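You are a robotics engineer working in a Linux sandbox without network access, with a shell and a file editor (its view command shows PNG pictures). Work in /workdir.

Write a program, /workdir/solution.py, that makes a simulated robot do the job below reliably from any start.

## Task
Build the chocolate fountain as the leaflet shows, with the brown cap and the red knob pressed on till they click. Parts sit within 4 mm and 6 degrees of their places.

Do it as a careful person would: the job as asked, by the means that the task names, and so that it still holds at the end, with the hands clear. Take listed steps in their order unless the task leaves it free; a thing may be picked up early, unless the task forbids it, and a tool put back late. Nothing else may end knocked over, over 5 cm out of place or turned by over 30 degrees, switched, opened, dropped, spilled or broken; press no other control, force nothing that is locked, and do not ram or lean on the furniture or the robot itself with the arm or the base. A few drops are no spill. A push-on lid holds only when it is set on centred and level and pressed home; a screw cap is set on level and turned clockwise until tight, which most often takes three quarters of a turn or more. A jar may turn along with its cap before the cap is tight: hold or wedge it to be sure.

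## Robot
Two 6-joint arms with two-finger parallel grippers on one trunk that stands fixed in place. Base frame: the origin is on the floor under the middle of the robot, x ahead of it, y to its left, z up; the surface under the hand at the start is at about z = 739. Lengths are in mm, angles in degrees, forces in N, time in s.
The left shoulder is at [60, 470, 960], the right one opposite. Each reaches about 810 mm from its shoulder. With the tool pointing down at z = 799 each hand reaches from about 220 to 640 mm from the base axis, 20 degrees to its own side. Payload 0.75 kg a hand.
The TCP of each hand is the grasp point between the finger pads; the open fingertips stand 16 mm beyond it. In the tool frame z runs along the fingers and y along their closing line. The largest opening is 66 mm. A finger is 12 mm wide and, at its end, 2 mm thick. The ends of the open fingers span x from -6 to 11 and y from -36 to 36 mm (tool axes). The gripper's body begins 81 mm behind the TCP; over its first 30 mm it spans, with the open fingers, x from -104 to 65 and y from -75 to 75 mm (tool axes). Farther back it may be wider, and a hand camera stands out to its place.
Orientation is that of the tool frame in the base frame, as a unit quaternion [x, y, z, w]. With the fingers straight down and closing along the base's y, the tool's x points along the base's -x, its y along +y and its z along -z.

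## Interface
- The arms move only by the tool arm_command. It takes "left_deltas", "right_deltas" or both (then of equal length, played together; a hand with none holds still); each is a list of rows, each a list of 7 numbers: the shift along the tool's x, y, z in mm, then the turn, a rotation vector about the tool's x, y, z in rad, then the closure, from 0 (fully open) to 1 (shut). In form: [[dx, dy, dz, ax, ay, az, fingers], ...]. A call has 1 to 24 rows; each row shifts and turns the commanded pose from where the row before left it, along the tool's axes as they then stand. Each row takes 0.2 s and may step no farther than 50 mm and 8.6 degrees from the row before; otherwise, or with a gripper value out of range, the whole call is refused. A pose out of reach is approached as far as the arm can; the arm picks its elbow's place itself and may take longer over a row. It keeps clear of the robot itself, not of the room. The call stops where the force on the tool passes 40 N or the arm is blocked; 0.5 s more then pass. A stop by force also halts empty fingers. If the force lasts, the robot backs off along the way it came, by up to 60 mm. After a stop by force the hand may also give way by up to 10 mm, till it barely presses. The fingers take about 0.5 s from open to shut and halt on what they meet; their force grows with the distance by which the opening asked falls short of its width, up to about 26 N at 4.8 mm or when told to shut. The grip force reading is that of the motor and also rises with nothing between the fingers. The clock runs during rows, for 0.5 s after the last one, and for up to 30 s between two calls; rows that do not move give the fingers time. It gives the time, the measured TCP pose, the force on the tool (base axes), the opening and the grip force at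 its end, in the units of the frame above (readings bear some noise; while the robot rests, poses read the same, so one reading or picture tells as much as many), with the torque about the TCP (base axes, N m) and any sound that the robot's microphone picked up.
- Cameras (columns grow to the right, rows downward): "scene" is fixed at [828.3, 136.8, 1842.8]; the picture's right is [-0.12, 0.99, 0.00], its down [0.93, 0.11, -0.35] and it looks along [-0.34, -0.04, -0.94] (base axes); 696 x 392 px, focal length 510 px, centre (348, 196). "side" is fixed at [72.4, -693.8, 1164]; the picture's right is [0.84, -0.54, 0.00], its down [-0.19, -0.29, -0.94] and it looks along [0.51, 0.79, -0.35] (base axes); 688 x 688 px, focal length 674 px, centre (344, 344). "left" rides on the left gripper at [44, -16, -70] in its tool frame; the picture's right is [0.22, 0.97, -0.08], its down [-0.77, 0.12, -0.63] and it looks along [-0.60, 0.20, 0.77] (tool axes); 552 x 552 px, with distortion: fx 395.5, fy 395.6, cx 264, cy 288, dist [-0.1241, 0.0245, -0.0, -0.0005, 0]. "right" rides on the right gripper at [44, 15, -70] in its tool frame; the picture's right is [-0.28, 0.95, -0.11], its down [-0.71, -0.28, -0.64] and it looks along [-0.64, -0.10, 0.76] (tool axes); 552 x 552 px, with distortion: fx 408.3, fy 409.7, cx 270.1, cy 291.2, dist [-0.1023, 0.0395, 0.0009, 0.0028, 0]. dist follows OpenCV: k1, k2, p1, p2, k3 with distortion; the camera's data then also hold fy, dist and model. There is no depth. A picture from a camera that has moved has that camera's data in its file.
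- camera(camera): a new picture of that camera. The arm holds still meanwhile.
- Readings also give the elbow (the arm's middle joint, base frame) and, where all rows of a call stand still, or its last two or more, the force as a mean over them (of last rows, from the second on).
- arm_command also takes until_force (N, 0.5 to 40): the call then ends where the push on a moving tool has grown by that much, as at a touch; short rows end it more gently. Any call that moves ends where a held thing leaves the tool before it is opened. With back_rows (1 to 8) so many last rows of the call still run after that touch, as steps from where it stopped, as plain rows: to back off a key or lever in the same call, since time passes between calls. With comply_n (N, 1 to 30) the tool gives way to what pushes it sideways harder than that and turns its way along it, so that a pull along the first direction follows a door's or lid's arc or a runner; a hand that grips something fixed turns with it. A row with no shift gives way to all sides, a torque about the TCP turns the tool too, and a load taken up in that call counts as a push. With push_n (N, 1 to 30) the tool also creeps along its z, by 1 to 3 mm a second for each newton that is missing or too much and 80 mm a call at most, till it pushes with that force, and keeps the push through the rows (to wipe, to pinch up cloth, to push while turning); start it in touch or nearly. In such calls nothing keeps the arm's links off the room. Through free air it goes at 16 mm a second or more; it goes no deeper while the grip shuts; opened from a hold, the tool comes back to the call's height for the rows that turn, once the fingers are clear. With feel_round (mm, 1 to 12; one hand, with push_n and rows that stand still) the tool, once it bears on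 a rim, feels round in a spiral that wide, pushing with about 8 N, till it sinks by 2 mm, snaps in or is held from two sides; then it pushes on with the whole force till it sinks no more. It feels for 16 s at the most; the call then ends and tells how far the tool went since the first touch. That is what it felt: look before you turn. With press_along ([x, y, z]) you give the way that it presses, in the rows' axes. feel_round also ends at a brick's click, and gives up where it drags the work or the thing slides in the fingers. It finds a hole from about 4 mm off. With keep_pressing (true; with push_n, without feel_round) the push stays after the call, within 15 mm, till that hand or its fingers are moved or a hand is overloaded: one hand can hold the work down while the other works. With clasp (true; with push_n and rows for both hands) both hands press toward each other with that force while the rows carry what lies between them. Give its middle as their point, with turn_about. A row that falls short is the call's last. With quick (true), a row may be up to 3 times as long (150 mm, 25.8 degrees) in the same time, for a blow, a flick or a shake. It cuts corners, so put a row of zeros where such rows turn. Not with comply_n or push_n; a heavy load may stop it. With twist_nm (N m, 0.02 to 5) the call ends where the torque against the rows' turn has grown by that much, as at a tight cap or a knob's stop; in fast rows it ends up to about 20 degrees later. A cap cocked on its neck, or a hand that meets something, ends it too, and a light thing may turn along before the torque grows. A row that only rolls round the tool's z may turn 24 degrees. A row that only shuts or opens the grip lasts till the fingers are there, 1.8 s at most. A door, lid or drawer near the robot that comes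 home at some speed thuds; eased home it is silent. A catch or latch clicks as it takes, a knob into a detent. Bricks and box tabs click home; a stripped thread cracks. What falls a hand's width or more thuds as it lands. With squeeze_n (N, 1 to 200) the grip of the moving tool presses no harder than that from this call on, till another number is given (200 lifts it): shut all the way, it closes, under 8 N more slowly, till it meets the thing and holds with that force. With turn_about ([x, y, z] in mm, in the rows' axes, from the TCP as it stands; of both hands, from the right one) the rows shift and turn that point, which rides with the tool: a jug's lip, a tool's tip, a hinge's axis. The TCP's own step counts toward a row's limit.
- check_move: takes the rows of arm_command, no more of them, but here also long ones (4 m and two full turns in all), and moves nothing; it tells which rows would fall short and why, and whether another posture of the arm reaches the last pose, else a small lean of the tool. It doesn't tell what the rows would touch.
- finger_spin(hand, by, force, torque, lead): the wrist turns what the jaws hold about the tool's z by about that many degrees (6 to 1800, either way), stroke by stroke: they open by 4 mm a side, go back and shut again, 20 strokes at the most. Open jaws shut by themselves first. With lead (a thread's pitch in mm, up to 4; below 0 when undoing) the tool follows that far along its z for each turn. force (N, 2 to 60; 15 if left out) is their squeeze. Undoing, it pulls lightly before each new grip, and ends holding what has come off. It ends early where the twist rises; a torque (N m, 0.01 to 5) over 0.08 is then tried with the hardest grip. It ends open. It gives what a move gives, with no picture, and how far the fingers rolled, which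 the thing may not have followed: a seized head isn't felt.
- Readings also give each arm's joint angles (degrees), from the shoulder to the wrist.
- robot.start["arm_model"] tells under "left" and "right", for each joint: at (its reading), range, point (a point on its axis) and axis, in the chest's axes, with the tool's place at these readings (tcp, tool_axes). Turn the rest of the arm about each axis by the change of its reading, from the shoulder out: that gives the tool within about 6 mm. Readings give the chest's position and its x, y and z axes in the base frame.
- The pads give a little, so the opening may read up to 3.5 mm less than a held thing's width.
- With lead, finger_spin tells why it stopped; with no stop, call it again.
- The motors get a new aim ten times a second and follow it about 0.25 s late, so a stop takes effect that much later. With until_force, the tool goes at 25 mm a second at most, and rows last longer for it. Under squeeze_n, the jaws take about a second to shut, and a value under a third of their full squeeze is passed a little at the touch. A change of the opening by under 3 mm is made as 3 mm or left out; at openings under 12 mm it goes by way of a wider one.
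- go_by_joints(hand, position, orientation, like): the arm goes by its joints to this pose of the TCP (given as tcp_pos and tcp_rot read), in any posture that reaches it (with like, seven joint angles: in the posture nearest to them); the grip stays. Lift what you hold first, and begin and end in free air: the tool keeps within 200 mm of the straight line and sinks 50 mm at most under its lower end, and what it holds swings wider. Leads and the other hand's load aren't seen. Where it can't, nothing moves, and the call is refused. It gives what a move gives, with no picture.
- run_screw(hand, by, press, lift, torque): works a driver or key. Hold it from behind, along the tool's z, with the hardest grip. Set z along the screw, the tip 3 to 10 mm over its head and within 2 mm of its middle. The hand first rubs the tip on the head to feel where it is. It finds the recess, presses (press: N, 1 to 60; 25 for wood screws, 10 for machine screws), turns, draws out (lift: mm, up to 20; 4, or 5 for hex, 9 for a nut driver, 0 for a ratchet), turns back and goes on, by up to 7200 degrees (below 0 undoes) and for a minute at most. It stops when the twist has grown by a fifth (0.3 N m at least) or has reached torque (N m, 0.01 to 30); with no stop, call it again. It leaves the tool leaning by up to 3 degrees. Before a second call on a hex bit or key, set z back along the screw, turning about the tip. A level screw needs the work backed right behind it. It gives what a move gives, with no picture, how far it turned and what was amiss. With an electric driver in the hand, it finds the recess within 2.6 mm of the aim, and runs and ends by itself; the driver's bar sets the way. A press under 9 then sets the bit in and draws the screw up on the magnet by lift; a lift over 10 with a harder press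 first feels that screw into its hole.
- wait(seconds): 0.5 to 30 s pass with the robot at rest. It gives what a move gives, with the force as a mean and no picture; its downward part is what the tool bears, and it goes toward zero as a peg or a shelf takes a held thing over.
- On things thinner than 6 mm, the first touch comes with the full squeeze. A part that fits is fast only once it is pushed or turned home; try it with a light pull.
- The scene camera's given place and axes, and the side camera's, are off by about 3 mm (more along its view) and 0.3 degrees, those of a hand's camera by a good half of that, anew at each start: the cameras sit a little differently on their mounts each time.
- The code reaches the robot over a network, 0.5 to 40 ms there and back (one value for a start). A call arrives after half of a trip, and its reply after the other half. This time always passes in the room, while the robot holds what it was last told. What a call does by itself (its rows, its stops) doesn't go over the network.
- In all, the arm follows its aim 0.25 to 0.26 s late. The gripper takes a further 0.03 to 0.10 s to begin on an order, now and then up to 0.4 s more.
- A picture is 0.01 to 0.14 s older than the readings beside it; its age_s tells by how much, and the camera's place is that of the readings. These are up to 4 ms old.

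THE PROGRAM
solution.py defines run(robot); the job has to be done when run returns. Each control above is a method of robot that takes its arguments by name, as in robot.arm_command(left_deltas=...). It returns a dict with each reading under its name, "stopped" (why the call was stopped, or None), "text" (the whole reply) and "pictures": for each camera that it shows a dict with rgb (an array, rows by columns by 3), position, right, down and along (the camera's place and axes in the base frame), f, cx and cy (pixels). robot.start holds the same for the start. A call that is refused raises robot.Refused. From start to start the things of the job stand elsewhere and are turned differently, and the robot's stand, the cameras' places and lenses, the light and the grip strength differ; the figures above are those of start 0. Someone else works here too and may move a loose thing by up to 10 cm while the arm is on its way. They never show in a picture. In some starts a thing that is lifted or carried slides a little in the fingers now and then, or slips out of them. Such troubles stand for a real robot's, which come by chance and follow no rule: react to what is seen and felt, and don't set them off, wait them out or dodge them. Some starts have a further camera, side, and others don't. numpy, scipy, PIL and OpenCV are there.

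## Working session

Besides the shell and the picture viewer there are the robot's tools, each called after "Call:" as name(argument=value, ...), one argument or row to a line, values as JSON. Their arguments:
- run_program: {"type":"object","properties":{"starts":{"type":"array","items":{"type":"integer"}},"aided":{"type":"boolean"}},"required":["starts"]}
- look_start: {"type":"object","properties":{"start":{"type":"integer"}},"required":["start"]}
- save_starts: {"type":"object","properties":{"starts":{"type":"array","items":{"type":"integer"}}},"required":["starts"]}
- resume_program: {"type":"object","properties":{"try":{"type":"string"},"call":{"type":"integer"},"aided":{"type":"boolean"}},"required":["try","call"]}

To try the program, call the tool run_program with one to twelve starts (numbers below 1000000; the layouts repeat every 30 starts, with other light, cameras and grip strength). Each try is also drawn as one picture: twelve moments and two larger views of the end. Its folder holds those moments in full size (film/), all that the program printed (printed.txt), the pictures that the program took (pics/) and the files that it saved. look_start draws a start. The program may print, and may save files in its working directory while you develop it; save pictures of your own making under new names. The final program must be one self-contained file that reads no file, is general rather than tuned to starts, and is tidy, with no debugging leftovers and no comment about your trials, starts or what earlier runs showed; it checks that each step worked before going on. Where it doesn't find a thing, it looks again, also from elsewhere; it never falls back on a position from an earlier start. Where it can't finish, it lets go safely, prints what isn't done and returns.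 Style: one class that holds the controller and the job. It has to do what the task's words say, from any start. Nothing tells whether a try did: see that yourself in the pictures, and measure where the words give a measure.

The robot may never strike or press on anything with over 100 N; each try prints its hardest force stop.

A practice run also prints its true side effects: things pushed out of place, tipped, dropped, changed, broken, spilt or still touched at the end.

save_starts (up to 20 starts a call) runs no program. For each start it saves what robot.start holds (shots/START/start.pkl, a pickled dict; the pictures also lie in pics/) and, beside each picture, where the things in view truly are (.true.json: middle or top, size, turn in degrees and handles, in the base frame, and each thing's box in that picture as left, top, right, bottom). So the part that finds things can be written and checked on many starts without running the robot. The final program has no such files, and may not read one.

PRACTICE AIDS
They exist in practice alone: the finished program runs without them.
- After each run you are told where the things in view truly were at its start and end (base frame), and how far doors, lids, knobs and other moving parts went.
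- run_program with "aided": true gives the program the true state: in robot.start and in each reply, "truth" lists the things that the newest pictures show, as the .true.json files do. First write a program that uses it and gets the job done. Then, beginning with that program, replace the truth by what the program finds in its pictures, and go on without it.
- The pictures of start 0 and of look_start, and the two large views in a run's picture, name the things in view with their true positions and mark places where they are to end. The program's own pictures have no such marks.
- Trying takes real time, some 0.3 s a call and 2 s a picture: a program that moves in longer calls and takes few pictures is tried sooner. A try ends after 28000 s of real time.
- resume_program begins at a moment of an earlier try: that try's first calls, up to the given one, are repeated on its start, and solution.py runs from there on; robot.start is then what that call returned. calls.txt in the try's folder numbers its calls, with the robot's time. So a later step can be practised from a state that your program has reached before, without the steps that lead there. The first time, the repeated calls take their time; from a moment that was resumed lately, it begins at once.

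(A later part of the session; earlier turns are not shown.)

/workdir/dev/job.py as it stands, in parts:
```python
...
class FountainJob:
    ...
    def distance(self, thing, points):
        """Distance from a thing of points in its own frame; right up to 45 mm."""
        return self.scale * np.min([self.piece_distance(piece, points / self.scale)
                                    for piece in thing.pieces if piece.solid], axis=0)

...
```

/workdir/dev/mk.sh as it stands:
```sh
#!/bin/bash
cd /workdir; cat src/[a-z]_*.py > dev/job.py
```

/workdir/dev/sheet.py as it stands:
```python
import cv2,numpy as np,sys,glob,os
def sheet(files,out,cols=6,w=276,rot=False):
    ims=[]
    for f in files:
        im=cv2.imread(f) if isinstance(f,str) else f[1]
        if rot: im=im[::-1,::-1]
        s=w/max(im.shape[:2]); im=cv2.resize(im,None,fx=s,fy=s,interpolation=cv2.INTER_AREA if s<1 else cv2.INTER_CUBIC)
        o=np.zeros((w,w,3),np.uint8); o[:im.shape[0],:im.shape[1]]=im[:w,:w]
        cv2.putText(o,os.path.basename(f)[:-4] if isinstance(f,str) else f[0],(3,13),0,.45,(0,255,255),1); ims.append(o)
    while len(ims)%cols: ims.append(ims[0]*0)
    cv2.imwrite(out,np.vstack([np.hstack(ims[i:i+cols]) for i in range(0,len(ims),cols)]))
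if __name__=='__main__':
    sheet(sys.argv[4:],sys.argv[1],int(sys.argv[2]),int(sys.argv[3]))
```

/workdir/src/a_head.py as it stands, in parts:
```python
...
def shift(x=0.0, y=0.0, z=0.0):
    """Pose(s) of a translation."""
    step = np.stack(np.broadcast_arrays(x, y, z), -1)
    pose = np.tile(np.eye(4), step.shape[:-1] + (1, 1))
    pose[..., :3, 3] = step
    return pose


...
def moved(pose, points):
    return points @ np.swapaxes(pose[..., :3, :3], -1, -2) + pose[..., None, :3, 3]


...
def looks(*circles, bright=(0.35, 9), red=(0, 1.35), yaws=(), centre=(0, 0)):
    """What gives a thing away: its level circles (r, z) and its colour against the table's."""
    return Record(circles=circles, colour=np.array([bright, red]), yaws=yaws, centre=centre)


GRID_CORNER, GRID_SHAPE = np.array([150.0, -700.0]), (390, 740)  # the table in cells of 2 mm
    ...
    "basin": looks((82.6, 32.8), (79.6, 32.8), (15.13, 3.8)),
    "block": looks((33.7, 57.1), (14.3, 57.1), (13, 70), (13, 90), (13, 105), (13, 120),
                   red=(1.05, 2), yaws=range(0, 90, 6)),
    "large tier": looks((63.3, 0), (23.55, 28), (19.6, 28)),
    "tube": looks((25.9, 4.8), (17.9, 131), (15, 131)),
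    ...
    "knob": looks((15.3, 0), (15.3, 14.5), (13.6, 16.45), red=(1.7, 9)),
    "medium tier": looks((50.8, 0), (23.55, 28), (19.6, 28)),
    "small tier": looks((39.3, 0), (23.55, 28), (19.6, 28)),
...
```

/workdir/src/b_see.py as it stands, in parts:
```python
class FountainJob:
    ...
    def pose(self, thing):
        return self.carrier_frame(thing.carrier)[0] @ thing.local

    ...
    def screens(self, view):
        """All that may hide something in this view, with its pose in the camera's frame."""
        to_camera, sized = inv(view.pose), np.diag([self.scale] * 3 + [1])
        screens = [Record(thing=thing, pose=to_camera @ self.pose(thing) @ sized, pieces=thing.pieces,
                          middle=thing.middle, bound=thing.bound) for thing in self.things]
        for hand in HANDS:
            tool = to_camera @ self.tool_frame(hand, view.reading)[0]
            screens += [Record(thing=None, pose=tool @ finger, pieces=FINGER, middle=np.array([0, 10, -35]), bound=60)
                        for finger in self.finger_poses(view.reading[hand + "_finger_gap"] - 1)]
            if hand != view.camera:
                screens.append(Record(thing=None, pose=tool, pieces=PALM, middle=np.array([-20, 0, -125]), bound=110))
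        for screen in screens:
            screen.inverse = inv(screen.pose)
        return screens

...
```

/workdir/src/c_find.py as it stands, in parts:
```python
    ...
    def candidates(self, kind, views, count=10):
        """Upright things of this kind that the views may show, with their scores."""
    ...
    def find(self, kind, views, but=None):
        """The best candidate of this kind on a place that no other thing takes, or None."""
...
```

```bash
cd /workdir; cat src/c_find.py; cat dev/off.py; cat dev/t6.py
```

```text
    # ------------------------------------------------------------ finding things

    def prepare(self, views):
        """Lays each view's edges out on level planes, and notes which cells of the table it shows."""
        cells = np.stack(np.meshgrid(*(np.arange(5, 2 * n, 10) for n in GRID_SHAPE), [20], indexing="ij"), -1)
        cells = cells[:, :, 0] + np.r_[GRID_CORNER, self.table]
        for view in views:
            self.place_view(view)
            view.screens = self.screens(view)
            along = np.c_[-np.sin(view.edge_angles), np.cos(view.edge_angles)]
            rays, beside = self.rays(view, view.edge_pixels), self.rays(view, view.edge_pixels + along)
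            fingers = [screen for screen in view.screens if screen.thing is None]
            kept = (unit(rays)[:, Z] < -0.3) & self.unhidden(rays @ view.pose[:3, :3] * 130, fingers)
            view.slopes = rays[kept, :2] / -rays[kept, 2:]
            view.steps = beside[kept, :2] / -beside[kept, 2:] - view.slopes
            view.weights = norm(view.steps, axis=1) * np.minimum(1, view.edge_strength[kept] / (5 * view.grain))
            seen = moved(inv(view.pose), cells.reshape(-1, 3))
            shown = self.in_frame(view, self.pixels(view, seen))
            shown[shown] = self.unhidden(seen[shown], view.screens)
            view.cover = shown.reshape(cells.shape[:2]).astype(np.float32)

    def propose(self, kind, views, count, blur=1.0):
        """Places on the table that the edges' votes for the thing's circles favour."""
        votes = np.zeros(np.prod(GRID_SHAPE))
        for view, (radius, height) in product(views, np.array(LOOKS[kind].circles) * self.scale):
            drop = view.pose[Z, 3] - self.table - height
            for sign in (-1, 1):
                centres = view.pose[:2, 3] + view.slopes * drop + unit(view.steps)[:, ::-1] * (sign, -sign) * radius
                cells = np.rint((centres - GRID_CORNER) / 2).astype(int)
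                inside = ((cells >= 0) & (cells < GRID_SHAPE)).all(1)
                np.add.at(votes, np.ravel_multi_index(cells[inside].T, GRID_SHAPE),
                          view.weights[inside] * drop / radius)
        cover = cv2.resize(sum(view.cover for view in views), GRID_SHAPE[::-1])
        votes = votes.reshape(GRID_SHAPE)
        votes = (cv2.GaussianBlur(votes, (0, 0), blur) - cv2.GaussianBlur(votes, (0, 0), 4 * blur))
        votes *= (cover > 0.3) / (cover + 1.5)
        peaks = np.argwhere((votes == cv2.dilate(votes, np.ones((7, 7)))) & (votes > 0))
        places = peaks[np.argsort(-votes[tuple(peaks.T)])] * 2.0 + GRID_CORNER
        return places[:count]

    def fit_on_table(self, thing, views, reach=4.0, tolerance=1.2):
        """Slides a thing to where its outline fits all views best, and scores it."""
        slides = np.array(list(product(np.linspace(-reach, reach, 9), repeat=2)))
        pose = self.pose(thing)
        total, weight = np.full(len(slides), 0.1), 0.5
        for view in views:
            relative = inv(view.pose) @ pose
            outline = self.outline(view, thing, relative, view.screens)
            if outline:
                pixels, normals, flow = self.draw(view, outline, relative)
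                flows = np.moveaxis(flow[..., :3] @ (slides @ pose[:2, :3]).T, -1, 0)
                total += outline.share * self.edge_fit(view, pixels + flows, normals, tolerance).mean(1)
                weight += outline.share
        thing.local = shift(*slides[total.argmax()]) @ thing.local
        thing.score = total.max() / weight
        return thing.score

    def colour(self, thing, views):
        """Brightness and redness of a thing against the table round it."""
        profile = thing.pieces[0].profile
        spots = np.array([(26, thing.height)]) if profile is None else (profile[1:] + profile[:-1]) / 2
        circle = turn(Z, np.arange(0, 360, 15))
        ratios = []
        for view in views:
            relative = inv(view.pose) @ self.pose(thing)
            own = moved(circle, np.insert(spots, 1, 0, 1)).reshape(-1, 3)
            own = own[~self.piece_hides(thing.pieces[0], own, inv(relative)[:3, 3] / self.scale)]
            middle = moved(self.pose(thing), thing.middle[None])[0]
            around = circle[:, :3, X] * (thing.bound + 12) + (*middle[:2], self.table)
            colours = []
            for seen in (moved(relative, own * self.scale), moved(inv(view.pose), around)):
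                pixels = self.pixels(view, seen)
                column, row = np.rint(pixels[self.in_frame(view, pixels) & self.unhidden(seen, view.screens)]).T
                if len(row) > 10:
                    colours.append(np.median(view.rgb[row.astype(int), column.astype(int)], axis=0) + 4.0)
            if len(colours) == 2:
                ratios.append(colours[0] / colours[1])
        if not ratios:
            return np.full(2, np.nan)
        red, green, blue = np.median(ratios, axis=0)
        return np.array([(red + green + blue) / 3, 2 * red / (green + blue)])

    def candidates(self, kind, views, count=10):
        """Upright things of this kind that the views may show, with their scores."""
        looks, found = LOOKS[kind], []
        for place in self.propose(kind, views, count, 2.0 if looks.yaws else 1.0):
            things = [self.new_thing(kind, shift(*place) @ turn(Z, yaw) @ shift(*-np.array(looks.centre)))
                      for yaw in looks.yaws or [0]]
            found.append(max(things, key=lambda thing: self.fit_on_table(thing, views, 6.0, 2.5)))
            self.fit_on_table(found[-1], views, 2.0, 2.5 if looks.yaws else 1.2)
        return found

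    def find_leaflet(self, views):
        """The leaflet with its stand, as a wedge behind the plane that its print lies in; or None."""
        sift, features, points = cv2.SIFT_create(800), [], [np.empty((0, 3))]
        for view in views:
            keys, codes = sift.detectAndCompute(cv2.cvtColor(view.rgb, cv2.COLOR_RGB2GRAY), None)
            if len(keys) > 10:
                features.append((view.pose[:3, 3], unit(self.rays(view, np.array([key.pt for key in keys]))), codes))
        for (eye, rays, codes), (other_eye, other_rays, other_codes) in combinations(features, 2):
            baseline = other_eye - eye
            if 60 < norm(baseline) < 330:
                pairs = [(best.queryIdx, best.trainIdx) for best, second in
                         cv2.BFMatcher().knnMatch(codes, other_codes, k=2) if best.distance < 0.8 * second.distance]
                first, second = np.array(pairs, int).reshape(-1, 2).T
                across = np.cross(rays[first], other_rays[second])
                depth = (np.cross(baseline, other_rays[second]) * across).sum(1) / (across ** 2).sum(1)
                met = (np.abs(unit(across) @ baseline) < 2) & (depth > 100) & (depth < 800)
                points.append((eye - (0, 0, self.table) + depth[:, None] * rays[first])[met])
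        points = np.vstack(points)
        points = points[points[:, Z] > 15]
        if len(points) < 150:
            return None
        triples = points[np.random.default_rng(0).integers(len(points), size=(3, 400))]
        normals = unit(np.cross(triples[1] - triples[0], triples[2] - triples[0]))
        on_plane = (np.abs(points @ normals.T - (triples[0] * normals).sum(1)) < 3) & (np.abs(normals[:, X]) > 0.5)
        points = points[on_plane[:, on_plane.sum(0).argmax()]]
        if len(points) < 100:
            return None
        normal = np.linalg.svd(points - points.mean(0), full_matrices=False)[2][2]
        frame = turn(Z, np.arctan(normal[Y] / normal[X]) / DEG)
        slope = np.tan(np.arcsin(abs(normal[Z])))
        x, y, z = moved(inv(frame), points).T
        right, left = np.percentile(y[(np.abs(y - y[:, None]) < 15).sum(1) > 8], (0.3, 99.7)) + (-22, 28)
        sides, height = (right - left, 0), max(0.68 * (left - right), np.percentile(z, 99) + 30)
        wedge = convex(*product((0, 300), sides, (0,)), *product((slope * height, 220), sides, (height,)))
        return self.new_thing("leaflet", frame @ shift(np.median(x - slope * z), left), [wedge])

    def find(self, kind, views, but=None):
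        """The best candidate of this kind on a place that no other thing takes, or None."""
        found = []
        others = [(thing, inv(self.pose(thing))) for thing in self.things if thing is not but]
        for thing in self.candidates(kind, views):
            if thing.score < 0.45:
                continue
            inside = (turn(Z, np.arange(0, 360, 15))[:, None, :3, X] * np.linspace(0, thing.radius - 4, 20)[:, None])
            inside = moved(self.pose(thing), np.vstack([inside.reshape(-1, 3) + (0, 0, z) for z in (3, 8, 20)]))
            if all(self.distance(other, moved(inverse, inside)).min() > 0.5 for other, inverse in others):
                colour, (low, high) = self.colour(thing, views), LOOKS[kind].colour.T
                thing.score -= np.nan_to_num(np.abs(colour - np.clip(colour, low, high)).sum(), nan=0.2)
                found.append(thing)
        return max((thing for thing in found if thing.score > 0.45), key=lambda thing: thing.score, default=None)

    def thing(self, kind):
        return next(thing for thing in self.things if thing.kind == kind)

    def picture(self, camera):
        return self.make_view(camera, self.robot.camera(camera=camera)["pictures"][camera], self.reading)

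    def study_all(self, views):
        for view in views:
            self.study(view, [thing for thing in self.things if thing.kind in LOOKS])
        self.prepare(views)

    def find_base(self, overviews, views):
        """Takes as the base the first candidate that the hands' views bear out."""
        state, cov = self.state, self.cov
        for source in overviews + views:
            self.state, self.cov, self.things = state, cov, []
            self.prepare([source])
            base = max(self.candidates("base", [source], 4), key=lambda thing: thing.score, default=None)
            if base is None or base.score < 0.4:
                continue
            self.state = state.copy()
            for spread in ((15, 0, 0, 3), (8, 0, 0, 2)):
                self.cov, self.things, matches = cov.copy(), [], []
                self.adopt(base, spread)
                self.prepare(views)
                outlines = [self.outline(view, base, inv(view.pose) @ self.pose(base), view.screens) for view in views]
                for i in np.argsort([-outline.share if outline else 0 for outline in outlines]):
                    matches += filter(None, self.study(views[i], [base]))
            if len(matches) > 2 and np.mean([match.score for match in matches]) > 0.55:
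                return
        raise Stuck("the base is not to be seen")

    def map_table(self, overviews, views):
        """Finds every thing of the job, and calibrates the arms on them. Gives the kinds not found."""
        for view in views[::3]:
            self.calibrate_mount(view)
        self.find_base(overviews, views)
        self.prepare(views)
        missing = []
        for kind in list(LOOKS)[1:]:
            for _ in range(max(1, sum(entry.kind == kind for entry in STEPS))):
                thing = self.find(kind, views)
                if thing:
                    self.adopt(thing, (4, 0, 0, 4 * (kind == "block")))
                else:
                    missing.append(kind)
            if kind == "knob":
                self.study_all(views)
                leaflet = self.find_leaflet(views)
                if leaflet:
                    self.adopt(leaflet, (0, 0, 0, 0))
                else:
                    missing.append("leaflet")
        self.study_all(views)
        return missing

    def find_spin(self, thing, views):
        """Turns the auger about its axis till its flight fits the views."""
        merits, spins = np.zeros(24), turn(Z, np.arange(24) * 15)
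        for view in views:
            self.place_view(view)
            screens = self.screens(view)
            for i, relative in enumerate(inv(view.pose) @ self.pose(thing) @ spins):
                outline = self.outline(view, thing, relative, screens)
                if outline:
                    merits[i] += self.edge_fit(view, *self.draw(view, outline, relative)[:2], 2.0).sum()
        thing.local = thing.local @ spins[merits.argmax()]

    def survey(self):
        """Looks over the whole table, if need be a second time from other places."""
        for hand in HANDS:
            self.mounts[hand] = inv(self.read_pose(hand)) @ self.picture(hand).given
        for hand in sorted(HANDS, key=lambda hand: -SIDE[hand] * self.tool(hand)[Y, 3]):
            self.park(hand)
        overviews = [self.picture(camera) for camera in ("scene", "side") if camera in self.robot.start["pictures"]]
        views, state, cov = [], self.state, self.cov
        for ahead, aside in ((0, 0), (45, 60)):
            for hand in HANDS:
                for x, y, tilt in SURVEY:
                    self.travel(hand, self.overhead(hand, x + ahead, y + aside, tilt + ahead / 5))
                    views.append(self.picture(hand))
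            self.state, self.cov, self.things = state.copy(), cov.copy(), []
            try:
                missing = self.map_table(overviews, views)
            except Stuck:
                self.state, self.cov, self.things, missing = state, cov, [], ["base"]
            if not missing:
                break
        else:
            raise Stuck("not found: " + ", ".join(missing))
        auger = self.new_thing("auger", self.thing("block").local @ shift(z=6))
        self.find_spin(auger, views)
        self.adopt(auger, (1, 0.3, 1, 10))
        free = list(self.things)
        for entry in STEPS:
            self.parts.append(free.pop([thing.kind for thing in free].index(entry.kind)))
import sys,pickle,time,glob; sys.path.insert(0,'/workdir/dev')
from job import *
from sheet import sheet
np.set_printoptions(suppress=True,precision=2,linewidth=220)
NAME={'fountain base':'base','fountain basin':'basin','shaft seal':'seal','tower tube':'tube','tower crown':'crown','white auger':'auger','auger guide':'guide','skewer cup':'cup','auger cap':'cap','switch knob':'knob'}
STARTS=[0,1,2,5,9,12,16,21,26,28]
def load(s):
    V,T,_=pickle.load(open(f'/workdir/runs/010_start{s}/views.pkl','rb'))
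    st=pickle.load(open(f'/workdir/shots/{s}/start.pkl','rb'))
    j=FountainJob(Record(start=st)); views=[j.make_view(*v) for v in V]
    for t in T: t['kind']=NAME.get(t['name'],t['name'])
    return j,views,T
def overlay(j,v,z=1,things=None,fingers=True):
    j.place_view(v); S=j.screens(v)
    im=cv2.resize((255*(v.rgb[:,:,::-1]/255.)**.7).astype(np.uint8),None,fx=z,fy=z,interpolation=cv2.INTER_CUBIC)
    dot=lambda p,c: cv2.circle(im,tuple((((p+.5)*z-.5)*16).astype(int)),14,c,-1,cv2.LINE_AA,4)
    for t in things or j.things:
        rel=inv(v.pose)@j.pose(t); o=j.outline(v,t,rel,S)
        if o:
            p,n,_=j.draw(v,o,rel); off,w=j.edge_peaks(v,p,n,3); f=(w*np.exp(-.5*(off/1.3)**2)).max(1)
            for a,b in zip(p,f): dot(a,(0,255,0) if b>.4 else (255,0,255))
    if fingers:
      for s in S:
        if s.thing is None:
            for pc in s.pieces:
                for a,b in pc.edges:
                    P=moved(s.pose,np.linspace(a,b,25)); u=j.pixels(v,P)
                    for p in u[j.in_frame(v,u)]: dot(p,(255,200,0))
    return im
def calib(s):
    j,views,T=load(s); H=[v for v in views if v.camera in HANDS]
    ok=[j.calibrate_mount(v) for v in H[::3]]
    b=j.new_thing('base',shift(*T[0]['centre'][:2])@turn(Z,T[0]['yaw'])); j.adopt(b,(6,0,0,2))
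    for v in H: j.study(v,[b])
    for t in T[1:]:
        if t['kind']!='auger': j.adopt(j.new_thing(t['kind'],shift(*t['centre'][:2])),(4,0,0,0))
    for v in H: j.study(v,j.things)
    for v in views: j.place_view(v)
    print(s,sum(ok),j.state[12:15],j.state[36:39],j.table.round(1),T[0]['foot_top_z'][0],round(sum(sum(t['size']) for t in T)/2947.3,4),j.scale.round(4))
    return j,views,T
def rect(j,v,F,a0,a1,b0,b1,k=1,st=50):
    A,B=np.meshgrid(np.arange(a0,a1,1/k),np.arange(b0,b1,1/k)); u=j.pixels(v,moved(inv(v.pose)@F,np.c_[A.ravel(),B.ravel(),0*A.ravel()])).reshape(*A.shape,2).astype(np.float32)
    im=cv2.remap(v.rgb[:,:,::-1].copy(),u,None,cv2.INTER_CUBIC); o=im.copy()
    if not st: return im
    for a in range(a0,a1,st): cv2.line(o,(int((a-a0)*k),0),(int((a-a0)*k),1999),(0,160,0) if a else (0,0,255)); cv2.putText(im,str(a),(int((a-a0)*k),30),0,.4,(255,0,0))
    for z in range(b0,b1,st): cv2.line(o,(0,int((z-b0)*k)),(1999,int((z-b0)*k)),(0,160,0) if z else (0,0,255)); cv2.putText(im,str(z),(0,int((z-b0)*k)),0,.4,(255,0,0))
    return cv2.addWeighted(im,.7,o,.3,0)
from off import *
for s in map(int,sys.argv[1:]):
    j,views,T=load(s); H=[v for v in views if v.camera in HANDS]; t0=time.time()
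    j.reading=H[-1].reading
    for v in H: j.mounts[v.camera]=inv(j.read_pose(v.camera,v.reading))@v.given
    miss=j.map_table(views[:-18],H)
    E=[min(norm(t.local[:2,3]-x['centre'][:2]) for x in T if x['kind']==t.kind.replace('block','auger')) for t in j.things if t.kind!='leaflet']
    print(s,miss,'err',np.max(E).round(1),'minscore',min(t.score for t in j.things if t.kind!='leaflet').round(2),j.table.round(1),T[0]['foot_top_z'][0],j.thing('leaflet').pieces[0].extent.ravel()[[1,5]],round(time.time()-t0,1))
    a=j.new_thing('auger',j.thing('block').local@shift(z=6)); j.find_spin(a,H); j.adopt(a,(1,.3,1,10)); print('  spin',wrapped(np.degrees(np.arctan2(a.local[1,0],a.local[0,0]))-T[11]['yaw']).round())
    j.robot=None; pickle.dump(j,open(f'tmp/map{s}.pkl','wb'))
```

```bash
cd /workdir; cat src/d_plan.py src/e_move.py src/f_job.py
```

```text
    # ------------------------------------------------------- reach and clearance

    def solve(self, hand, poses, roll=0.0):
        """Joint readings that put the tool at the true poses, the forearm's roll nearest to the given one."""
        poses = inv(self.foot_error(hand)) @ poses
        x, y, z = np.moveaxis(poses[..., :3, 3] - WRIST_TO_TCP * poses[..., :3, Z] - SHOULDER[hand], -1, 0)
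        bend = np.arccos(np.clip((x * x + y * y + z * z - UPPER_ARM ** 2 - FOREARM ** 2)
                                 / (2 * UPPER_ARM * FOREARM), -1, 1))
        lean = np.arctan2(np.hypot(x, y), z) - np.arctan2(FOREARM * np.sin(bend), UPPER_ARM + FOREARM * np.cos(bend))
        waist, lean, bend = np.arctan2(y, x) / DEG, lean / DEG, bend / DEG
        rest = turn(Y, -lean - bend) @ turn(Z, -waist) @ poses
        roll = roll + (np.arctan2(rest[..., Y, Z], rest[..., X, Z]) / DEG - roll + 90) % 180 - 90
        rest = turn(Z, -roll) @ rest
        pitch = np.arctan2(rest[..., X, Z], rest[..., Z, Z]) / DEG
        spin = np.arctan2(rest[..., Y, X], rest[..., Y, Y]) / DEG
        q = np.stack([waist, lean - ELBOW_OFFSET, bend + ELBOW_OFFSET, roll, pitch, spin], -1)
        return q - self.state[JOINTS[hand]] / DEG

    @staticmethod
    def strain(q):
        """Cost of postures near the joints' limits or a straight wrist; infinite beyond the limits."""
        room = np.minimum(q - JOINT_LOW, JOINT_HIGH - q) / (10, 5, 20, 60, 10, 15)
        cost = (np.clip(1 - room, 0, 1) ** 2).sum(-1) + 6 * np.clip(1 - np.abs(q[..., 4]) / 22, 0, 1) ** 2
        return np.where((room > 0).all(-1), cost + (q[..., 3] / 130) ** 2 + (q[..., 5] / 300) ** 2, np.inf)

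    @staticmethod
    def piece_distance(piece, points):
        if piece.profile is None:
            return (points @ piece.planes[:, :3].T + piece.planes[:, 3]).max(-1)
        if piece.field is None:
            section = piece.profile if piece.profile[-1, 0] else np.vstack([piece.profile, piece.profile[0] * (0, 1)])
            image = np.ones((560, 300), np.uint8)
            cv2.fillPoly(image, [np.rint(2 * section + (0, 100)).astype(np.int32)], 0)
            piece.field = cv2.distanceTransform(image, cv2.DIST_L2, 5) / 2
        x, y, z = np.moveaxis(points - piece.at, -1, 0)
        rows, columns = np.clip(2 * z + 100.5, 0, 559), np.minimum(2 * np.sqrt(x * x + y * y) + 0.5, 299)
        return piece.field[rows.astype(int), columns.astype(int)]

    def distance(self, thing, points):
        """Distance from a thing of points in its own frame; right up to 45 mm."""
        return self.scale * np.min([self.piece_distance(piece, points / self.scale)
                                    for piece in thing.pieces if piece.solid], axis=0)

    @staticmethod
    def skin(piece, spacing):
        """Points spread over a piece's surface."""
        if not hasattr(piece, "skin"):
            if piece.profile is None:
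                shares = np.array([(a, b, 30 - a - b) for a in range(31) for b in range(31 - a)]) / 30
                corners, points = piece.faces.reshape(-1, 3), (shares @ piece.faces).reshape(-1, 3)
                points = np.vstack([np.linspace(*np.swapaxes(piece.edges, 0, 1), 30).reshape(-1, 3), points])
            else:
                section = np.linspace(piece.profile[:-1], piece.profile[1:], 12).reshape(-1, 2)
                points = np.swapaxes(moved(turn(Z, np.arange(0, 360, 6)), np.insert(section, 1, 0, 1)), 0, 1)
                corners, points = np.empty((0, 3)), points.reshape(-1, 3) + piece.at
            kept = np.unique(np.rint(points / spacing), axis=0, return_index=True)[1]
            piece.skin = np.vstack([np.unique(corners, axis=0), points[kept]])
        return piece.skin

    def held(self, hand):
        return next((thing for thing in self.things if thing.carrier == hand), None)

    def arm_pieces(self, hand, frames, gap):
        """The arm from its elbow on, as (piece, poses); the fingers come first."""
        tool = frames[-1]
        pieces = [(piece, tool @ finger) for piece in FINGER for finger in self.finger_poses(gap)]
        return pieces + [(piece, tool) for piece in PALM] + [
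            (CAMERA_BODY, tool @ self.mounts[hand]), (FOREARM_BODY, frames[3])]

    def clearance(self, hand, q, gap, skip=None, close=False, other=None):
        """Least distance, up to 40, of the arm and its load from all else, for rows q of joint angles.

        With close, the fingertips are at work and may come nearer. The other arm counts in the
        postures given as other, by default in its present one.
        """
        frames = self.true_chain(hand, q)
        bodies = [(self.skin(piece, 5 if i < 2 else 14), poses)
                  for i, (piece, poses) in enumerate(self.arm_pieces(hand, frames, gap))]
        load = self.held(hand)
        if load and load is not skip:
            bodies += [(self.skin(piece, 8) * self.scale, frames[-1] @ load.local) for piece in load.pieces]
        solids = [(ROBOT_SHELF, np.eye(4))]
        solids += [(piece, self.pose(thing) @ np.diag([self.scale] * 3 + [1])) for thing in self.things
                   if thing is not skip and thing is not load for piece in thing.pieces if piece.solid]
        for posture in [self.joints(OTHER[hand])] if other is None else other:
            solids += self.arm_pieces(OTHER[hand], self.true_chain(OTHER[hand], posture), FULL_GAP)
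        least = np.full(len(q), 40.0)
        middles = [(points.min(0) + points.max(0)) / 2 for points, _ in bodies]
        radii = np.array([norm(points - middle, axis=1).max() for (points, _), middle in zip(bodies, middles)])
        middles = np.array([moved(poses, middle[None])[:, 0] for (_, poses), middle in zip(bodies, middles)])
        for i, (points, poses) in enumerate(bodies):
            above = (poses[:, Z, :3] @ points.T).min(1) + poses[:, Z, 3] - self.table
            least = np.minimum(least, np.where(close & (i < 2) & (above > 0), 40, above))
        for piece, pose in solids:
            inverse = inv(pose)
            local = moved(inverse, middles.reshape(-1, 3)).reshape(middles.shape)
            gaps = norm(local - np.clip(local, *piece.extent), axis=-1) - radii[:, None]
            for i in np.flatnonzero((gaps < least).any(1)):
                (points, poses), near = bodies[i], (gaps[i] < least) & (least > 0)
                if near.any():
                    apart = self.piece_distance(piece, moved(inverse @ poses[near], points)).min(1)
                    least[near] = np.minimum(least[near], apart * (2.5 if close and i < 2 else 1))
        return least

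    def overhead(self, hand, x, y, tilt):
        """Joints for the tool high over the table, y counting to the hand's own side."""
        heading = np.arctan2(y * SIDE[hand] - SHOULDER[hand][Y], x - SHOULDER[hand][X]) / DEG / 2
        return self.solve(hand, shift(x, y * SIDE[hand], SURVEY_HEIGHT) @ turn(Z, heading) @ turn(Y, 180 - tilt))

    def route(self, hand, goal, gap):
        """Joint angles, closely spaced, on a free way to the goal, and the distance gone at each."""
        start, ways = self.joints(hand), []
        detours = product(((0.5,), (0,), (1,), (0, 1), (0.25, 0.75), (0, 0.5, 1)), (0, 35, 80, 150, 240), (0, 60, 150))
        for shares, up, back in [((), 0, 0), *detours]:
            stops = [start + share * (goal - start) for share in shares]
            stops = [self.solve(hand, shift(-back * np.cos(q[0] * DEG), -back * np.sin(q[0] * DEG), up)
                                @ self.true_chain(hand, q)[-1], q[3]) for q in stops]
            stops = np.array([start, *np.clip(np.reshape(stops, (-1, 6)), JOINT_LOW, JOINT_HIGH), goal])
            lengths = norm(np.diff(stops, axis=0) * (9, 9, 7, 3.5, 4, 3), axis=1) + 1e-3
            ways.append((np.r_[0, np.cumsum(lengths)], stops))
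        best = (-np.inf,)
        for gone, stops in sorted(ways, key=lambda way: way[0][-1]):
            along = np.linspace(0, gone[-1], int(gone[-1] / 14) + 3)
            path = np.transpose([np.interp(along, gone, angles) for angles in stops.T])
            room = self.clearance(hand, path, gap)
            wanted = np.minimum(28, np.minimum(room[0] + 0.15 * along, room[-1] + 0.15 * along[::-1]))
            best = max(best, (((room + 1) / np.maximum(wanted, 1)).min(), path, along), key=lambda way: way[0])
            if best[0] >= 1:
                break
        if best[0] < 0.4:
            raise Stuck(f"no free way for the {hand} hand")
        return best[1:]

    def grips(self, part):
        """Poses of the tool in the part's frame to hold it by, and what each costs."""
        entry = STEP_OF[part.kind]
        to_pad = shift(-3.5, 0, -entry.pad)
        if part.kind == "basin":
            tilts, sides = np.array(list(product(range(-40, 41, 10), (-1, 1)))).T
            rims = shift(0, sides * BASIN_RIM[0] * self.scale, entry.grip * self.scale) @ turn(X, -sides * BASIN_RIM[1])
            return rims @ turn(Y, 180 - tilts) @ to_pad, (tilts / 30) ** 2
        tilts = np.arange(-60, 96, 7.5)
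        grips = turn(Y, 180 - tilts) @ to_pad
        floor = 17.5 if "tier" in part.kind else 0
        lowest = moved(grips, FINGER_SILHOUETTE[1:3])[..., Z].min(1)
        heights = np.maximum(entry.grip * self.scale, floor * self.scale + 1.5 - lowest)
        return shift(z=heights) @ grips, ((tilts - 15) / 45) ** 2

    def stances(self, hand, part, grips, pose, rise, drop, gap):
        """For each grip, the cheapest way to have the part at the pose or up to `drop` over it.

        The hand must be able to move it up from there to `rise`, and to back off with open fingers.
        """
        headings = np.arange(-180, 180, 10 if len(grips) > 1 else 5)
        heights = [z for z in (0, 3, 6, 10, 15, 20, 28, 35, 50) if z <= drop]
        heights = np.r_[heights, np.linspace(heights[-1], rise, int((rise - heights[-1]) / 30) + 2)[1:]]
        tools = shift(z=heights) @ (pose @ turn(Z, headings) @ grips[:, None]).reshape(-1, 1, 4, 4)
        roll = self.solve(hand, tools[:, :1])[..., 3]

        def costs_at(poses, rolls, wanted):
            q = self.solve(hand, poses, rolls)
            costs = np.where(wanted & (np.abs(q[..., 3] - rolls) < 50), self.strain(q), np.inf)
            costs[np.isinf(costs[:, -1])] = np.inf
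            able = np.isfinite(costs)
            room = self.clearance(hand, q[able], gap, part, close=True, other=())
            costs[able] += np.where(room < 3, np.inf, 3 * np.clip(1 - (room - 3) / 15, 0, 1) ** 2)
            return costs

        column = np.maximum.accumulate(costs_at(tools, roll, True)[:, ::-1], axis=1)[:, ::-1]
        column += np.where(heights <= drop, heights / 10, np.inf)
        level, rows = column.argmin(1), np.arange(len(column))
        tools, costs = tools[rows, level], column[rows, level]
        costs += 0.3 * costs_at(tools[:, None] @ shift(z=[-20, -STANDOFF]), roll, np.isfinite(costs)[:, None]).max(1)
        best = costs.reshape(len(grips), -1).argmin(1) + np.arange(len(grips)) * len(headings)
        return [Record(hand=hand, grip=grip, cost=costs[i], tool=tools[i], roll=roll[i, 0], drop=heights[level[i]],
                       heading=headings[i % len(headings)], rise=rise, gap=gap) for grip, i in zip(grips, best)]

    def take_stances(self, hand, part, grips, pose):
        gap = min(FULL_GAP, STEP_OF[part.kind].width + 26)
        return self.stances(hand, part, grips, pose, 75 if part.kind == "auger" else 35, 0, gap)

    def put_stances(self, hand, part, grips, site):
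        gap = min(FULL_GAP, STEP_OF[part.kind].width + 14)
        rise = self.entry(site)[Z] + HOVER + site.lead * self.scale - self.seat(site)[Z]
        return self.stances(hand, part, grips, shift(*self.seat(site)), rise, site.drop, gap)

    def seat(self, site):
        """Where the part's foot is to end."""
        return moved(self.pose(self.thing("base")), np.array([[*site.at, site.seat]]) * self.scale)[0]

    def entry(self, site):
        """Where the part's foot is as it meets its host."""
        mouth = np.array([[*(site.at if site.host == "base" else (0, 0)), site.mouth]])
        return moved(self.pose(self.thing(site.host)), mouth * self.scale)[0] - (0, 0, site.lead * self.scale)

    def plan(self, part, site):
        """The stance in which to take the part, and the site to which that hand brings it."""
        grips, costs = self.grips(part)
        options = [(cost + take.cost + put.cost, take, site) for hand in HANDS for cost, take, put in
                   zip(costs, self.take_stances(hand, part, grips, self.pose(part)),
                       self.put_stances(hand, part, grips, site))]
        cost, take, site = min(options, key=lambda option: option[0])
        if np.isinf(cost):
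            raise Stuck("no hand can bring it to its place")
        return take, site

    def viewpoints(self, hand, targets, across=None, other=None):
        """Joints from which the hand's camera shows the target points, the best first.

        With across, a direction, it prefers to look square to that.
        """
        middle, mount = targets.mean(0), self.mounts[hand]
        heading, tilt, distance = np.array(list(product(range(-120, 121, 15), range(0, 76, 15),
                                                        (165, 200, 250, 320, 400)))).T
        sight = unit(mount[:3, Z] - 0.22 * mount[:3, Y])
        tools = (shift(*middle) @ turn(Z, heading) @ turn(Y, 180 - tilt)
                 @ shift(*-(mount[:3, 3] + distance[:, None] * sight).T))
        q = self.solve(hand, tools)
        costs = 0.4 * self.strain(q) + distance / 120 + ((tilt - 45) / 50) ** 2
        if across is not None:
            costs += 2 * (unit((tools[:, :3, :3] @ sight)[:, :2]) @ unit(across[:2])) ** 2
        able = np.flatnonzero(np.isfinite(costs))
        able = able[self.clearance(hand, q[able], FULL_GAP, other=other) > 28]
        able = able[np.argsort(costs[able])[:30]]
        for i in able:
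            view = Record(camera=hand, reading=self.reading, pose=tools[i] @ mount)
            costs[i] -= 5 * self.unhidden(moved(inv(view.pose), targets), self.screens(view)).mean()
        return q[able[np.argsort(costs[able])]]

    # -------------------------------------------------------------------- moving

    def follow(self, hand, poses, **options):
        """Commands the poses, as the arm reads them, one a row. False if the arm was stopped."""
        rows, reached, last = [], [], self.command[hand]
        for pose in poses:
            twist = to_twist(inv(last) @ pose)
            count = int(max(norm(twist[:3]) / 49, norm(twist[3:]) / (8.4 * DEG))) + 1
            for target in [last @ from_twist(twist * (i + 1) / count) for i in range(count)]:
                rows.append([*to_twist(inv(last) @ target).tolist(), self.closure[hand]])
                reached.append(last := target)
        for first in range(0, len(rows), 24):
            self.reading = self.robot.arm_command(**{hand + "_deltas": rows[first:first + 24]}, **options)
            self.clicks += "click" in self.reading["text"]
            if self.reading["stopped"] or "out of reach" in self.reading["text"]:
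                self.command[hand] = self.read_pose(hand)
                return False
            self.command[hand] = reached[first:first + 24][-1]
        return True

    def gap(self, hand):
        return self.reading[hand + "_finger_gap"]

    def set_gap(self, hand, gap, **options):
        self.closure[hand] = float(1 - gap / FULL_GAP)
        self.follow(hand, [self.command[hand]] * 2, **options)

    def travel(self, hand, goal, gap=None):
        """Takes the arm to the joint angles by a free way; empty fingers open to the gap meanwhile."""
        load = self.held(hand)
        if gap is not None:
            self.closure[hand] = float(1 - gap / FULL_GAP)
        for _ in range(3):
            path, along = self.route(hand, goal, max(self.gap(hand), gap or 0))
            shares = np.linspace(0, 1, int(along[-1] / (32 if load else 48)) + 3)[1:]
            eased = along[-1] * (shares - 0.6 * np.sin(2 * np.pi * shares) / (2 * np.pi))
            q = np.transpose([np.interp(eased, along, angles) for angles in path.T])
            done = self.follow(hand, shift(z=SAG) @ self.chain(hand, q)[-1])
            self.check_hold(hand)
            miss = to_twist(inv(self.read_pose(hand)) @ self.chain(hand, goal)[-1])
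            if norm(miss[:3]) < 30 and norm(miss[3:]) < 5 * DEG:
                return
            if done:
                self.command[hand] = self.read_pose(hand)
        raise Stuck(f"the {hand} hand doesn't get to its goal")

    def park(self, hand):
        goal = self.overhead(hand, *PARKED)
        if np.abs(goal - self.joints(hand)).max() > 4:
            self.travel(hand, goal, None if self.held(hand) else FULL_GAP)

    def nudge(self, hand, step, rotation=(0, 0, 0), about=None, pace=12.0):
        """Shifts the command and turns it about a point, all in the base's axes."""
        command = self.command[hand]
        pivot = shift(*command[:3, 3] + (0 if about is None else about - self.tool(hand)[:3, 3]))
        count = int(max(norm(step) / pace, norm(rotation) / (3 * DEG))) + 1
        return self.follow(hand, [pivot @ from_twist(np.r_[step, rotation] * (i + 1) / count) @ inv(pivot) @ command
                                  for i in range(count)])

    def error(self, hand, goal, point):
        """Shift and rotation that the tool's point still lacks to the goal pose, and where it is."""
        tool = self.tool(hand)
        here, there = moved(np.array([tool, goal]), np.array([point], float))[:, 0]
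        return there - here, to_twist(goal @ inv(tool))[3:], here

    def reach(self, hand, goal, tolerance, tries=6, point=(3.5, 0, 12)):
        """Moves straight to a true pose nearby, working off what sag and friction leave."""
        for _ in range(tries):
            step, rotation, here = self.error(hand, goal, point)
            if norm(step) < tolerance and norm(rotation) < max(1.0, tolerance / 2) * DEG:
                return True
            self.nudge(hand, step, rotation, here)
        return norm(self.error(hand, goal, point)[0]) < 2 * tolerance

    # ------------------------------------------------------------ handling parts

    def look(self, hand, *things):
        """Takes a picture and measures the things in it, after the base as a landmark."""
        base = self.thing("base")
        order = [base] + [thing for thing in things if thing is not base]
        matches = dict(zip(map(id, order), self.study(self.picture(hand), order)))
        return [matches[id(thing)] for thing in things]

    def check_hold(self, hand):
        """Raises Stuck if the fingers have lost the part."""
        part = self.held(hand)
        if part and self.gap(hand) < 0.6 * STEP_OF[part.kind].width - 2.5:
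            self.attach(part, None, self.pose(part), (10, 10, 5, 0))
            raise Stuck("it is not between the fingers")

    def take(self, part, stance):
        hand = stance.hand
        self.park(OTHER[hand])
        grip = inv(self.pose(part)) @ stance.tool
        self.travel(hand, self.solve(hand, stance.tool @ shift(z=-STANDOFF), stance.roll), stance.gap)
        for back, tolerance in ((22, 3.0), (6, 2.0)):
            self.loosen(part, (1, 0, 0, 0))
            match, = self.look(hand, part)
            if match and not match.good and back > 10:
                raise Stuck("it is not where it was")
            self.reach(hand, self.pose(part) @ grip @ shift(z=-back), tolerance, 2)
        self.reach(hand, self.pose(part) @ grip, 1.0)
        pose = self.pose(part)
        self.set_gap(hand, 0, squeeze_n=200)
        self.attach(part, hand, pose, (1.5, 1, 2.5, 10 * (part.kind == "auger")))
        self.check_hold(hand)
        self.look(hand, part)
        self.reach(hand, shift(z=stance.rise) @ self.tool(hand), 8, 2)
        self.check_hold(hand)
        self.slacken(part, 1, 3)
        self.look(hand, part)

    def slacken(self, part, slide, swing):
        """Allows for a held part's sliding and swinging between the pads."""
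        to_part = adjoint(inv(part.local) @ shift(3.5, 0, 10))
        spread = np.r_[slide, slide / 4, slide, np.array([0.4, 1, 0.4]) * swing * DEG]
        if part.kind == "basin":
            spread[3] = swing * DEG
        if part.kind != "auger":
            to_part[5] = 0
        self.cov[part.slot, part.slot] += to_part @ np.diag(spread ** 2) @ to_part.T

    @staticmethod
    def grip_on(part):
        """The tool's pose in a held part's frame, that frame turned about its axis to face the tool's way."""
        grip = inv(part.local)
        return turn(Z, np.arctan2(grip[X, Y], grip[Y, Y]) / DEG) @ grip

    def watch(self, hand, targets, across=None, other=None):
        """Brings the hand's camera to bear on the target points. False if it can't."""
        for q in self.viewpoints(hand, targets, across, other)[:4]:
            with suppress(Stuck):
                self.travel(hand, q, FULL_GAP)
                return True
        return False

    def aim(self, part, site, heading):
        """What the held part lacks sideways and in tilt, where its lead is, and its foot's height."""
        entry, seat, height = self.entry(site), self.seat(site), self.pose(part)[Z, 3]
        foot = entry + (seat - entry) * np.clip((entry[Z] - height) / max(entry[Z] - seat[Z], 60), 0, 1)
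        goal = shift(*foot[:2], height) @ turn(Z, heading) @ self.grip_on(part)
        lead = moved(part.local, np.array([[0, 0, site.lead * self.scale]]))[0]
        return *self.error(part.carrier, goal, lead), height

    def sink(self, part, site, heading, height, stride, tolerance=None, patience=8.0):
        """Lowers the held part's foot to the height, steering it along the host's axis. False if it is blocked.

        With a tolerance it stays over that height till it is so well centred.
        """
        hand, slack = part.carrier, 0.0
        for _ in range(40):
            step, rotation, lead, foot = self.aim(part, site, heading)
            left = foot - height
            if left < 0.5:
                return True
            step[Z] = -np.clip(left, 1.3, stride)
            if tolerance and norm(step[:2]) > tolerance:
                step[Z] = -np.clip(left / 4, 0.7, stride)
            self.nudge(hand, step * (0.8, 0.8, 1), 0.5 * rotation, lead)
            self.check_hold(hand)
            slack = max(0.0, slack - step[Z] - (foot - self.pose(part)[Z, 3]))
            if patience and slack > patience:
                return False
        return False

    def put(self, part, site):
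        hand, observer = part.carrier, OTHER[part.carrier]
        host = self.thing(site.host)
        stance, = self.put_stances(hand, part, self.grip_on(part)[None], site)
        if np.isinf(stance.cost):
            raise Stuck("it can't be set in as it is held")
        postures = self.solve(hand, np.array([shift(z=stance.rise - stance.drop) @ stance.tool, stance.tool,
                                              stance.tool @ shift(z=-STANDOFF)]), stance.roll)
        self.travel(hand, postures[0])
        self.slacken(part, 1, 2)
        self.look(hand, part, host)
        rim = turn(Z, np.arange(0, 360, 30))[:, :3, X] * min(part.radius + 2, 26)
        entry = self.entry(site)
        targets = np.vstack([rim + entry + (0, 0, z) for z in (-8, 0, 8)])
        across = entry - (self.tool(hand) @ self.mounts[hand])[:3, 3]
        cameras = [observer, hand] if self.watch(observer, targets, across, postures) else [hand]
        for above, stride in ((10, 8), (4, 2.5)):
            for camera in cameras:
                self.look(camera, part, host)
            self.sink(part, site, stance.heading, self.entry(site)[Z] + above, stride, above / 5, None)
        for camera in cameras:
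            self.look(camera, part, host)
        self.sink(part, site, stance.heading, self.entry(site)[Z] + 0.5, 1.5, 0.5, None)
        end = self.seat(site)[Z] + stance.drop
        done = self.sink(part, site, stance.heading, max(end, self.entry(site)[Z] - 6), 2.5)
        done = done and self.sink(part, site, stance.heading, end, 8)
        self.slacken(part, 0.5, 1)
        for camera in cameras:
            self.look(camera, part, host)
        if not done:
            raise Stuck("it is blocked")
        pose = self.pose(part)
        self.set_gap(hand, stance.gap)
        pose[:3, 3] = self.seat(site)
        self.attach(part, self.thing("base"), pose, (1.5, 3, 1.5, 20 * (part.kind == "auger")))
        self.reach(hand, self.tool(hand) @ shift(z=-STANDOFF), 10, 2)
        if site.host != "base":
            self.loosen(host, (0.3, 0, 0.3, 0))
        for camera in cameras:
            self.look(camera, part, host)

    def run(self):
        self.survey()
        for part, entry in zip(self.parts, STEPS):
            stance, site = self.plan(part, entry)
            self.take(part, stance)
            self.put(part, site)


def run(robot):
    FountainJob(robot).run()
```

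```bash
cd /workdir; ls runs; ls runs/010_start2 runs/010_start2/pics | head -50; cat solution.py; cat dev/sheet.py; ls pics
```

```text
003_start2
004_start0
005_start3
006_start3
007_start3
008_start3
008_start4
009_start3
010_start0
010_start1
010_start12
010_start16
010_start2
010_start21
010_start26
010_start28
010_start5
010_start9
runs/010_start2:
calls.txt
film
film.png
pics
printed.txt
solution.py
views.pkl

runs/010_start2/pics:
000_left.json
000_left.png
000_right.json
000_right.png
000_scene.json
000_scene.png
000_side.json
000_side.png
003_scene.json
003_scene.png
004_side.json
004_side.png
006_left.json
006_left.png
008_left.json
008_left.png
010_left.json
010_left.png
013_left.json
013_left.png
015_left.json
015_left.png
017_left.json
017_left.png
019_left.json
019_left.png
022_left.json
022_left.png
024_left.json
024_left.png
026_right.json
026_right.png
028_right.json
028_right.png
031_right.json
031_right.png
033_right.json
033_right.png
035_right.json
035_right.png
import sys; sys.path.insert(0,'/workdir/dev')
from lib0 import *
def run(robot):
    c=C(robot); V=[]
    def go(h,x,y,tilt):
        p=np.array([x,-SG[h]*y,1010.]); az=np.degrees(np.arctan2(p[1]-SH[h][1],p[0]-60))
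        return c.go(h,p,tilt,0,-az/2,quiet=True,step=48)
    def shot(n): V.append((n,robot.camera(camera=n)['pictures'][n],{k:v for k,v in c.last.items() if k not in('pictures','truth')}))
    for h in SH: go(h,260,500,0)
    for n in('scene','side'):
        if n in robot.start['pictures']: shot(n)
    for h in SH:
        for x,y,t in((220,330,0),(220,140,0),(350,130,0),(470,170,12),(360,320,0),(500,350,12),(500,530,12),(370,520,0),(230,510,0)):
            if go(h,x,y,t): shot(h)
    pickle.dump((V,robot.start['truth'],c.truth),open('views.pkl','wb'))
import cv2,numpy as np,sys,glob,os
def sheet(files,out,cols=6,w=276,rot=False):
    ims=[]
    for f in files:
        im=cv2.imread(f) if isinstance(f,str) else f[1]
        if rot: im=im[::-1,::-1]
        s=w/max(im.shape[:2]); im=cv2.resize(im,None,fx=s,fy=s,interpolation=cv2.INTER_AREA if s<1 else cv2.INTER_CUBIC)
        o=np.zeros((w,w,3),np.uint8); o[:im.shape[0],:im.shape[1]]=im[:w,:w]
        cv2.putText(o,os.path.basename(f)[:-4] if isinstance(f,str) else f[0],(3,13),0,.45,(0,255,255),1); ims.append(o)
    while len(ims)%cols: ims.append(ims[0]*0)
    cv2.imwrite(out,np.vstack([np.hstack(ims[i:i+cols]) for i in range(0,len(ims),cols)]))
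if __name__=='__main__':
    sheet(sys.argv[4:],sys.argv[1],int(sys.argv[2]),int(sys.argv[3]))
```

View /workdir/start0/pics/000_side.png

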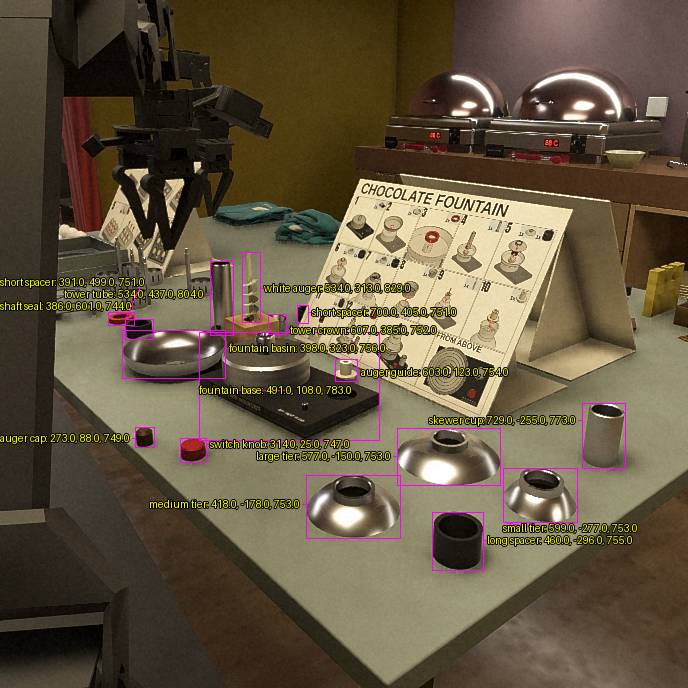

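View /workdir/start0/pics/000_scene.png

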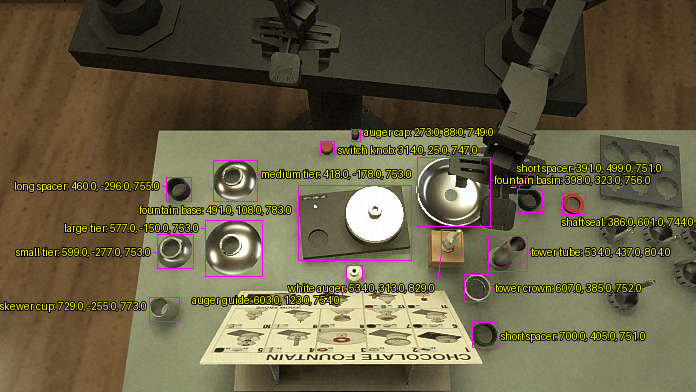

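```bash
cd /workdir; python3 - <<'E'
import re
p='src/c_find.py'; s=open(p).read()
s=s.replace('''        places = peaks[np.argsort(-votes[tuple(peaks.T)])] * 2.0 + GRID_CORNER
        return places[:count]
''','''        places = peaks[np.argsort(-votes[tuple(peaks.T)])] * 2.0 + GRID_CORNER
        for thing in self.things:
            if thing.carrier is None:
                columns = shift(*places.T[..., None], self.table + np.arange(3, 30, 4))[..., :3, 3]
                places = places[self.distance(thing, moved(inv(self.pose(thing)), columns)).min(1) > 6]
        return places[:count]
''')
s=s.replace('''        right, left = np.percentile(y[(np.abs(y - y[:, None]) < 15).sum(1) > 8], (0.3, 99.7)) + (-22, 28)
''','''        dense = np.sort(y[(np.abs(y - y[:, None]) < 15).sum(1) > 8])
        sheet = max(np.split(dense, np.flatnonzero(np.diff(dense) > 90) + 1), key=len)
        if len(sheet) < 60:
            return None
        right, left = np.percentile(sheet, (0.3, 99.7)) + (-22, 28)
''')
s=s.replace('''    def find(self, kind, views, but=None):''','''    def find(self, kind, views):''')
s=s.replace('''for thing in self.things if thing is not but]
        for thing in self.candidates(kind, views):''','''for thing in self.things]
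        for thing in self.candidates(kind, views, 16):''')
s=s.replace('def candidates(self, kind, views, count=10):','def candidates(self, kind, views, count):')
open(p,'w').write(s)
p='src/a_head.py'; s=open(p).read()
blk='''    "block": looks((33.7, 57.1), (14.3, 57.1), (13, 70), (13, 90), (13, 105), (13, 120),
                   red=(1.05, 2), yaws=range(0, 90, 6)),
'''
s=s.replace(blk,'')
s=s.replace('''    "medium tier": looks(''',blk+'''    "medium tier": looks(''')
open(p,'w').write(s)
E
dev/mk.sh; export OMP_NUM_THREADS=1; cd /workdir; (PYTHONPATH=dev python3 dev/t6.py 2 5 9 0 1 > tmp/o1 2>&1 &) ; PYTHONPATH=dev python3 dev/t6.py 26 12 16 21 28; sleep 5; cat tmp/o1
```

```text
Traceback (most recent call last):
  File "/workdir/dev/t6.py", line 1, in <module>
    from off import *
  File "/workdir/dev/off.py", line 2, in <module>
    from job import *
  File "/workdir/dev/job.py", line 12, in <module>
    import cv2
ModuleNotFoundError: No module named 'cv2'Traceback (most recent call last):
  File "/workdir/dev/t6.py", line 1, in <module>
    from off import *
  File "/workdir/dev/off.py", line 2, in <module>
    from job import *
  File "/workdir/dev/job.py", line 12, in <module>
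    import cv2
ModuleNotFoundError: No module named 'cv2'
```

```bash
cd /workdir; echo $PYTHONPATH; export OMP_NUM_THREADS=1; (python3 dev/t6.py 2 5 9 0 1 > tmp/o1 2>&1 &) ; python3 dev/t6.py 26 12 16 21 28; sleep 5; cat tmp/o1
```

```text
26 [] err 6.4 minscore 0.6 739.8 742.0 [-448.93  305.27] 18.0
  spin 80.0
12 [] err 7.5 minscore 0.59 737.1 737.0 [-449.27  305.5 ] 15.6
  spin 79.0
16 [] err 4.0 minscore 0.64 731.7 733.0 [-426.78  290.21] 17.1
  spin 70.0
21 [] err 9.3 minscore 0.65 734.2 732.0 [-435.51  296.15] 18.1
  spin 74.0
28 [] err 5.3 minscore 0.61 744.7 746.0 [-434.47  295.44] 17.2
  spin 100.0
2 [] err 11.6 minscore 0.61 742.8 744.0 [-439.27  298.7 ] 17.5
  spin 75.0
5 [] err 4.2 minscore 0.61 734.4 734.0 [-410.87  279.39] 17.3
  spin 76.0
9 ['block'] err 5.4 minscore 0.65 748.3 749.0 [-429.18  291.84] 17.0
Traceback (most recent call last):
  File "/workdir/dev/t6.py", line 9, in <module>
    a=j.new_thing('auger',j.thing('block').local@shift(z=6)); j.find_spin(a,H); j.adopt(a,(1,.3,1,10)); print('  spin',wrapped(np.degrees(np.arctan2(a.local[1,0],a.local[0,0]))-T[11]['yaw']).round())
                          ~~~~~~~^^^^^^^^^
  File "/workdir/dev/job.py", line 861, in thing
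    return next(thing for thing in self.things if thing.kind == kind)
StopIteration
```

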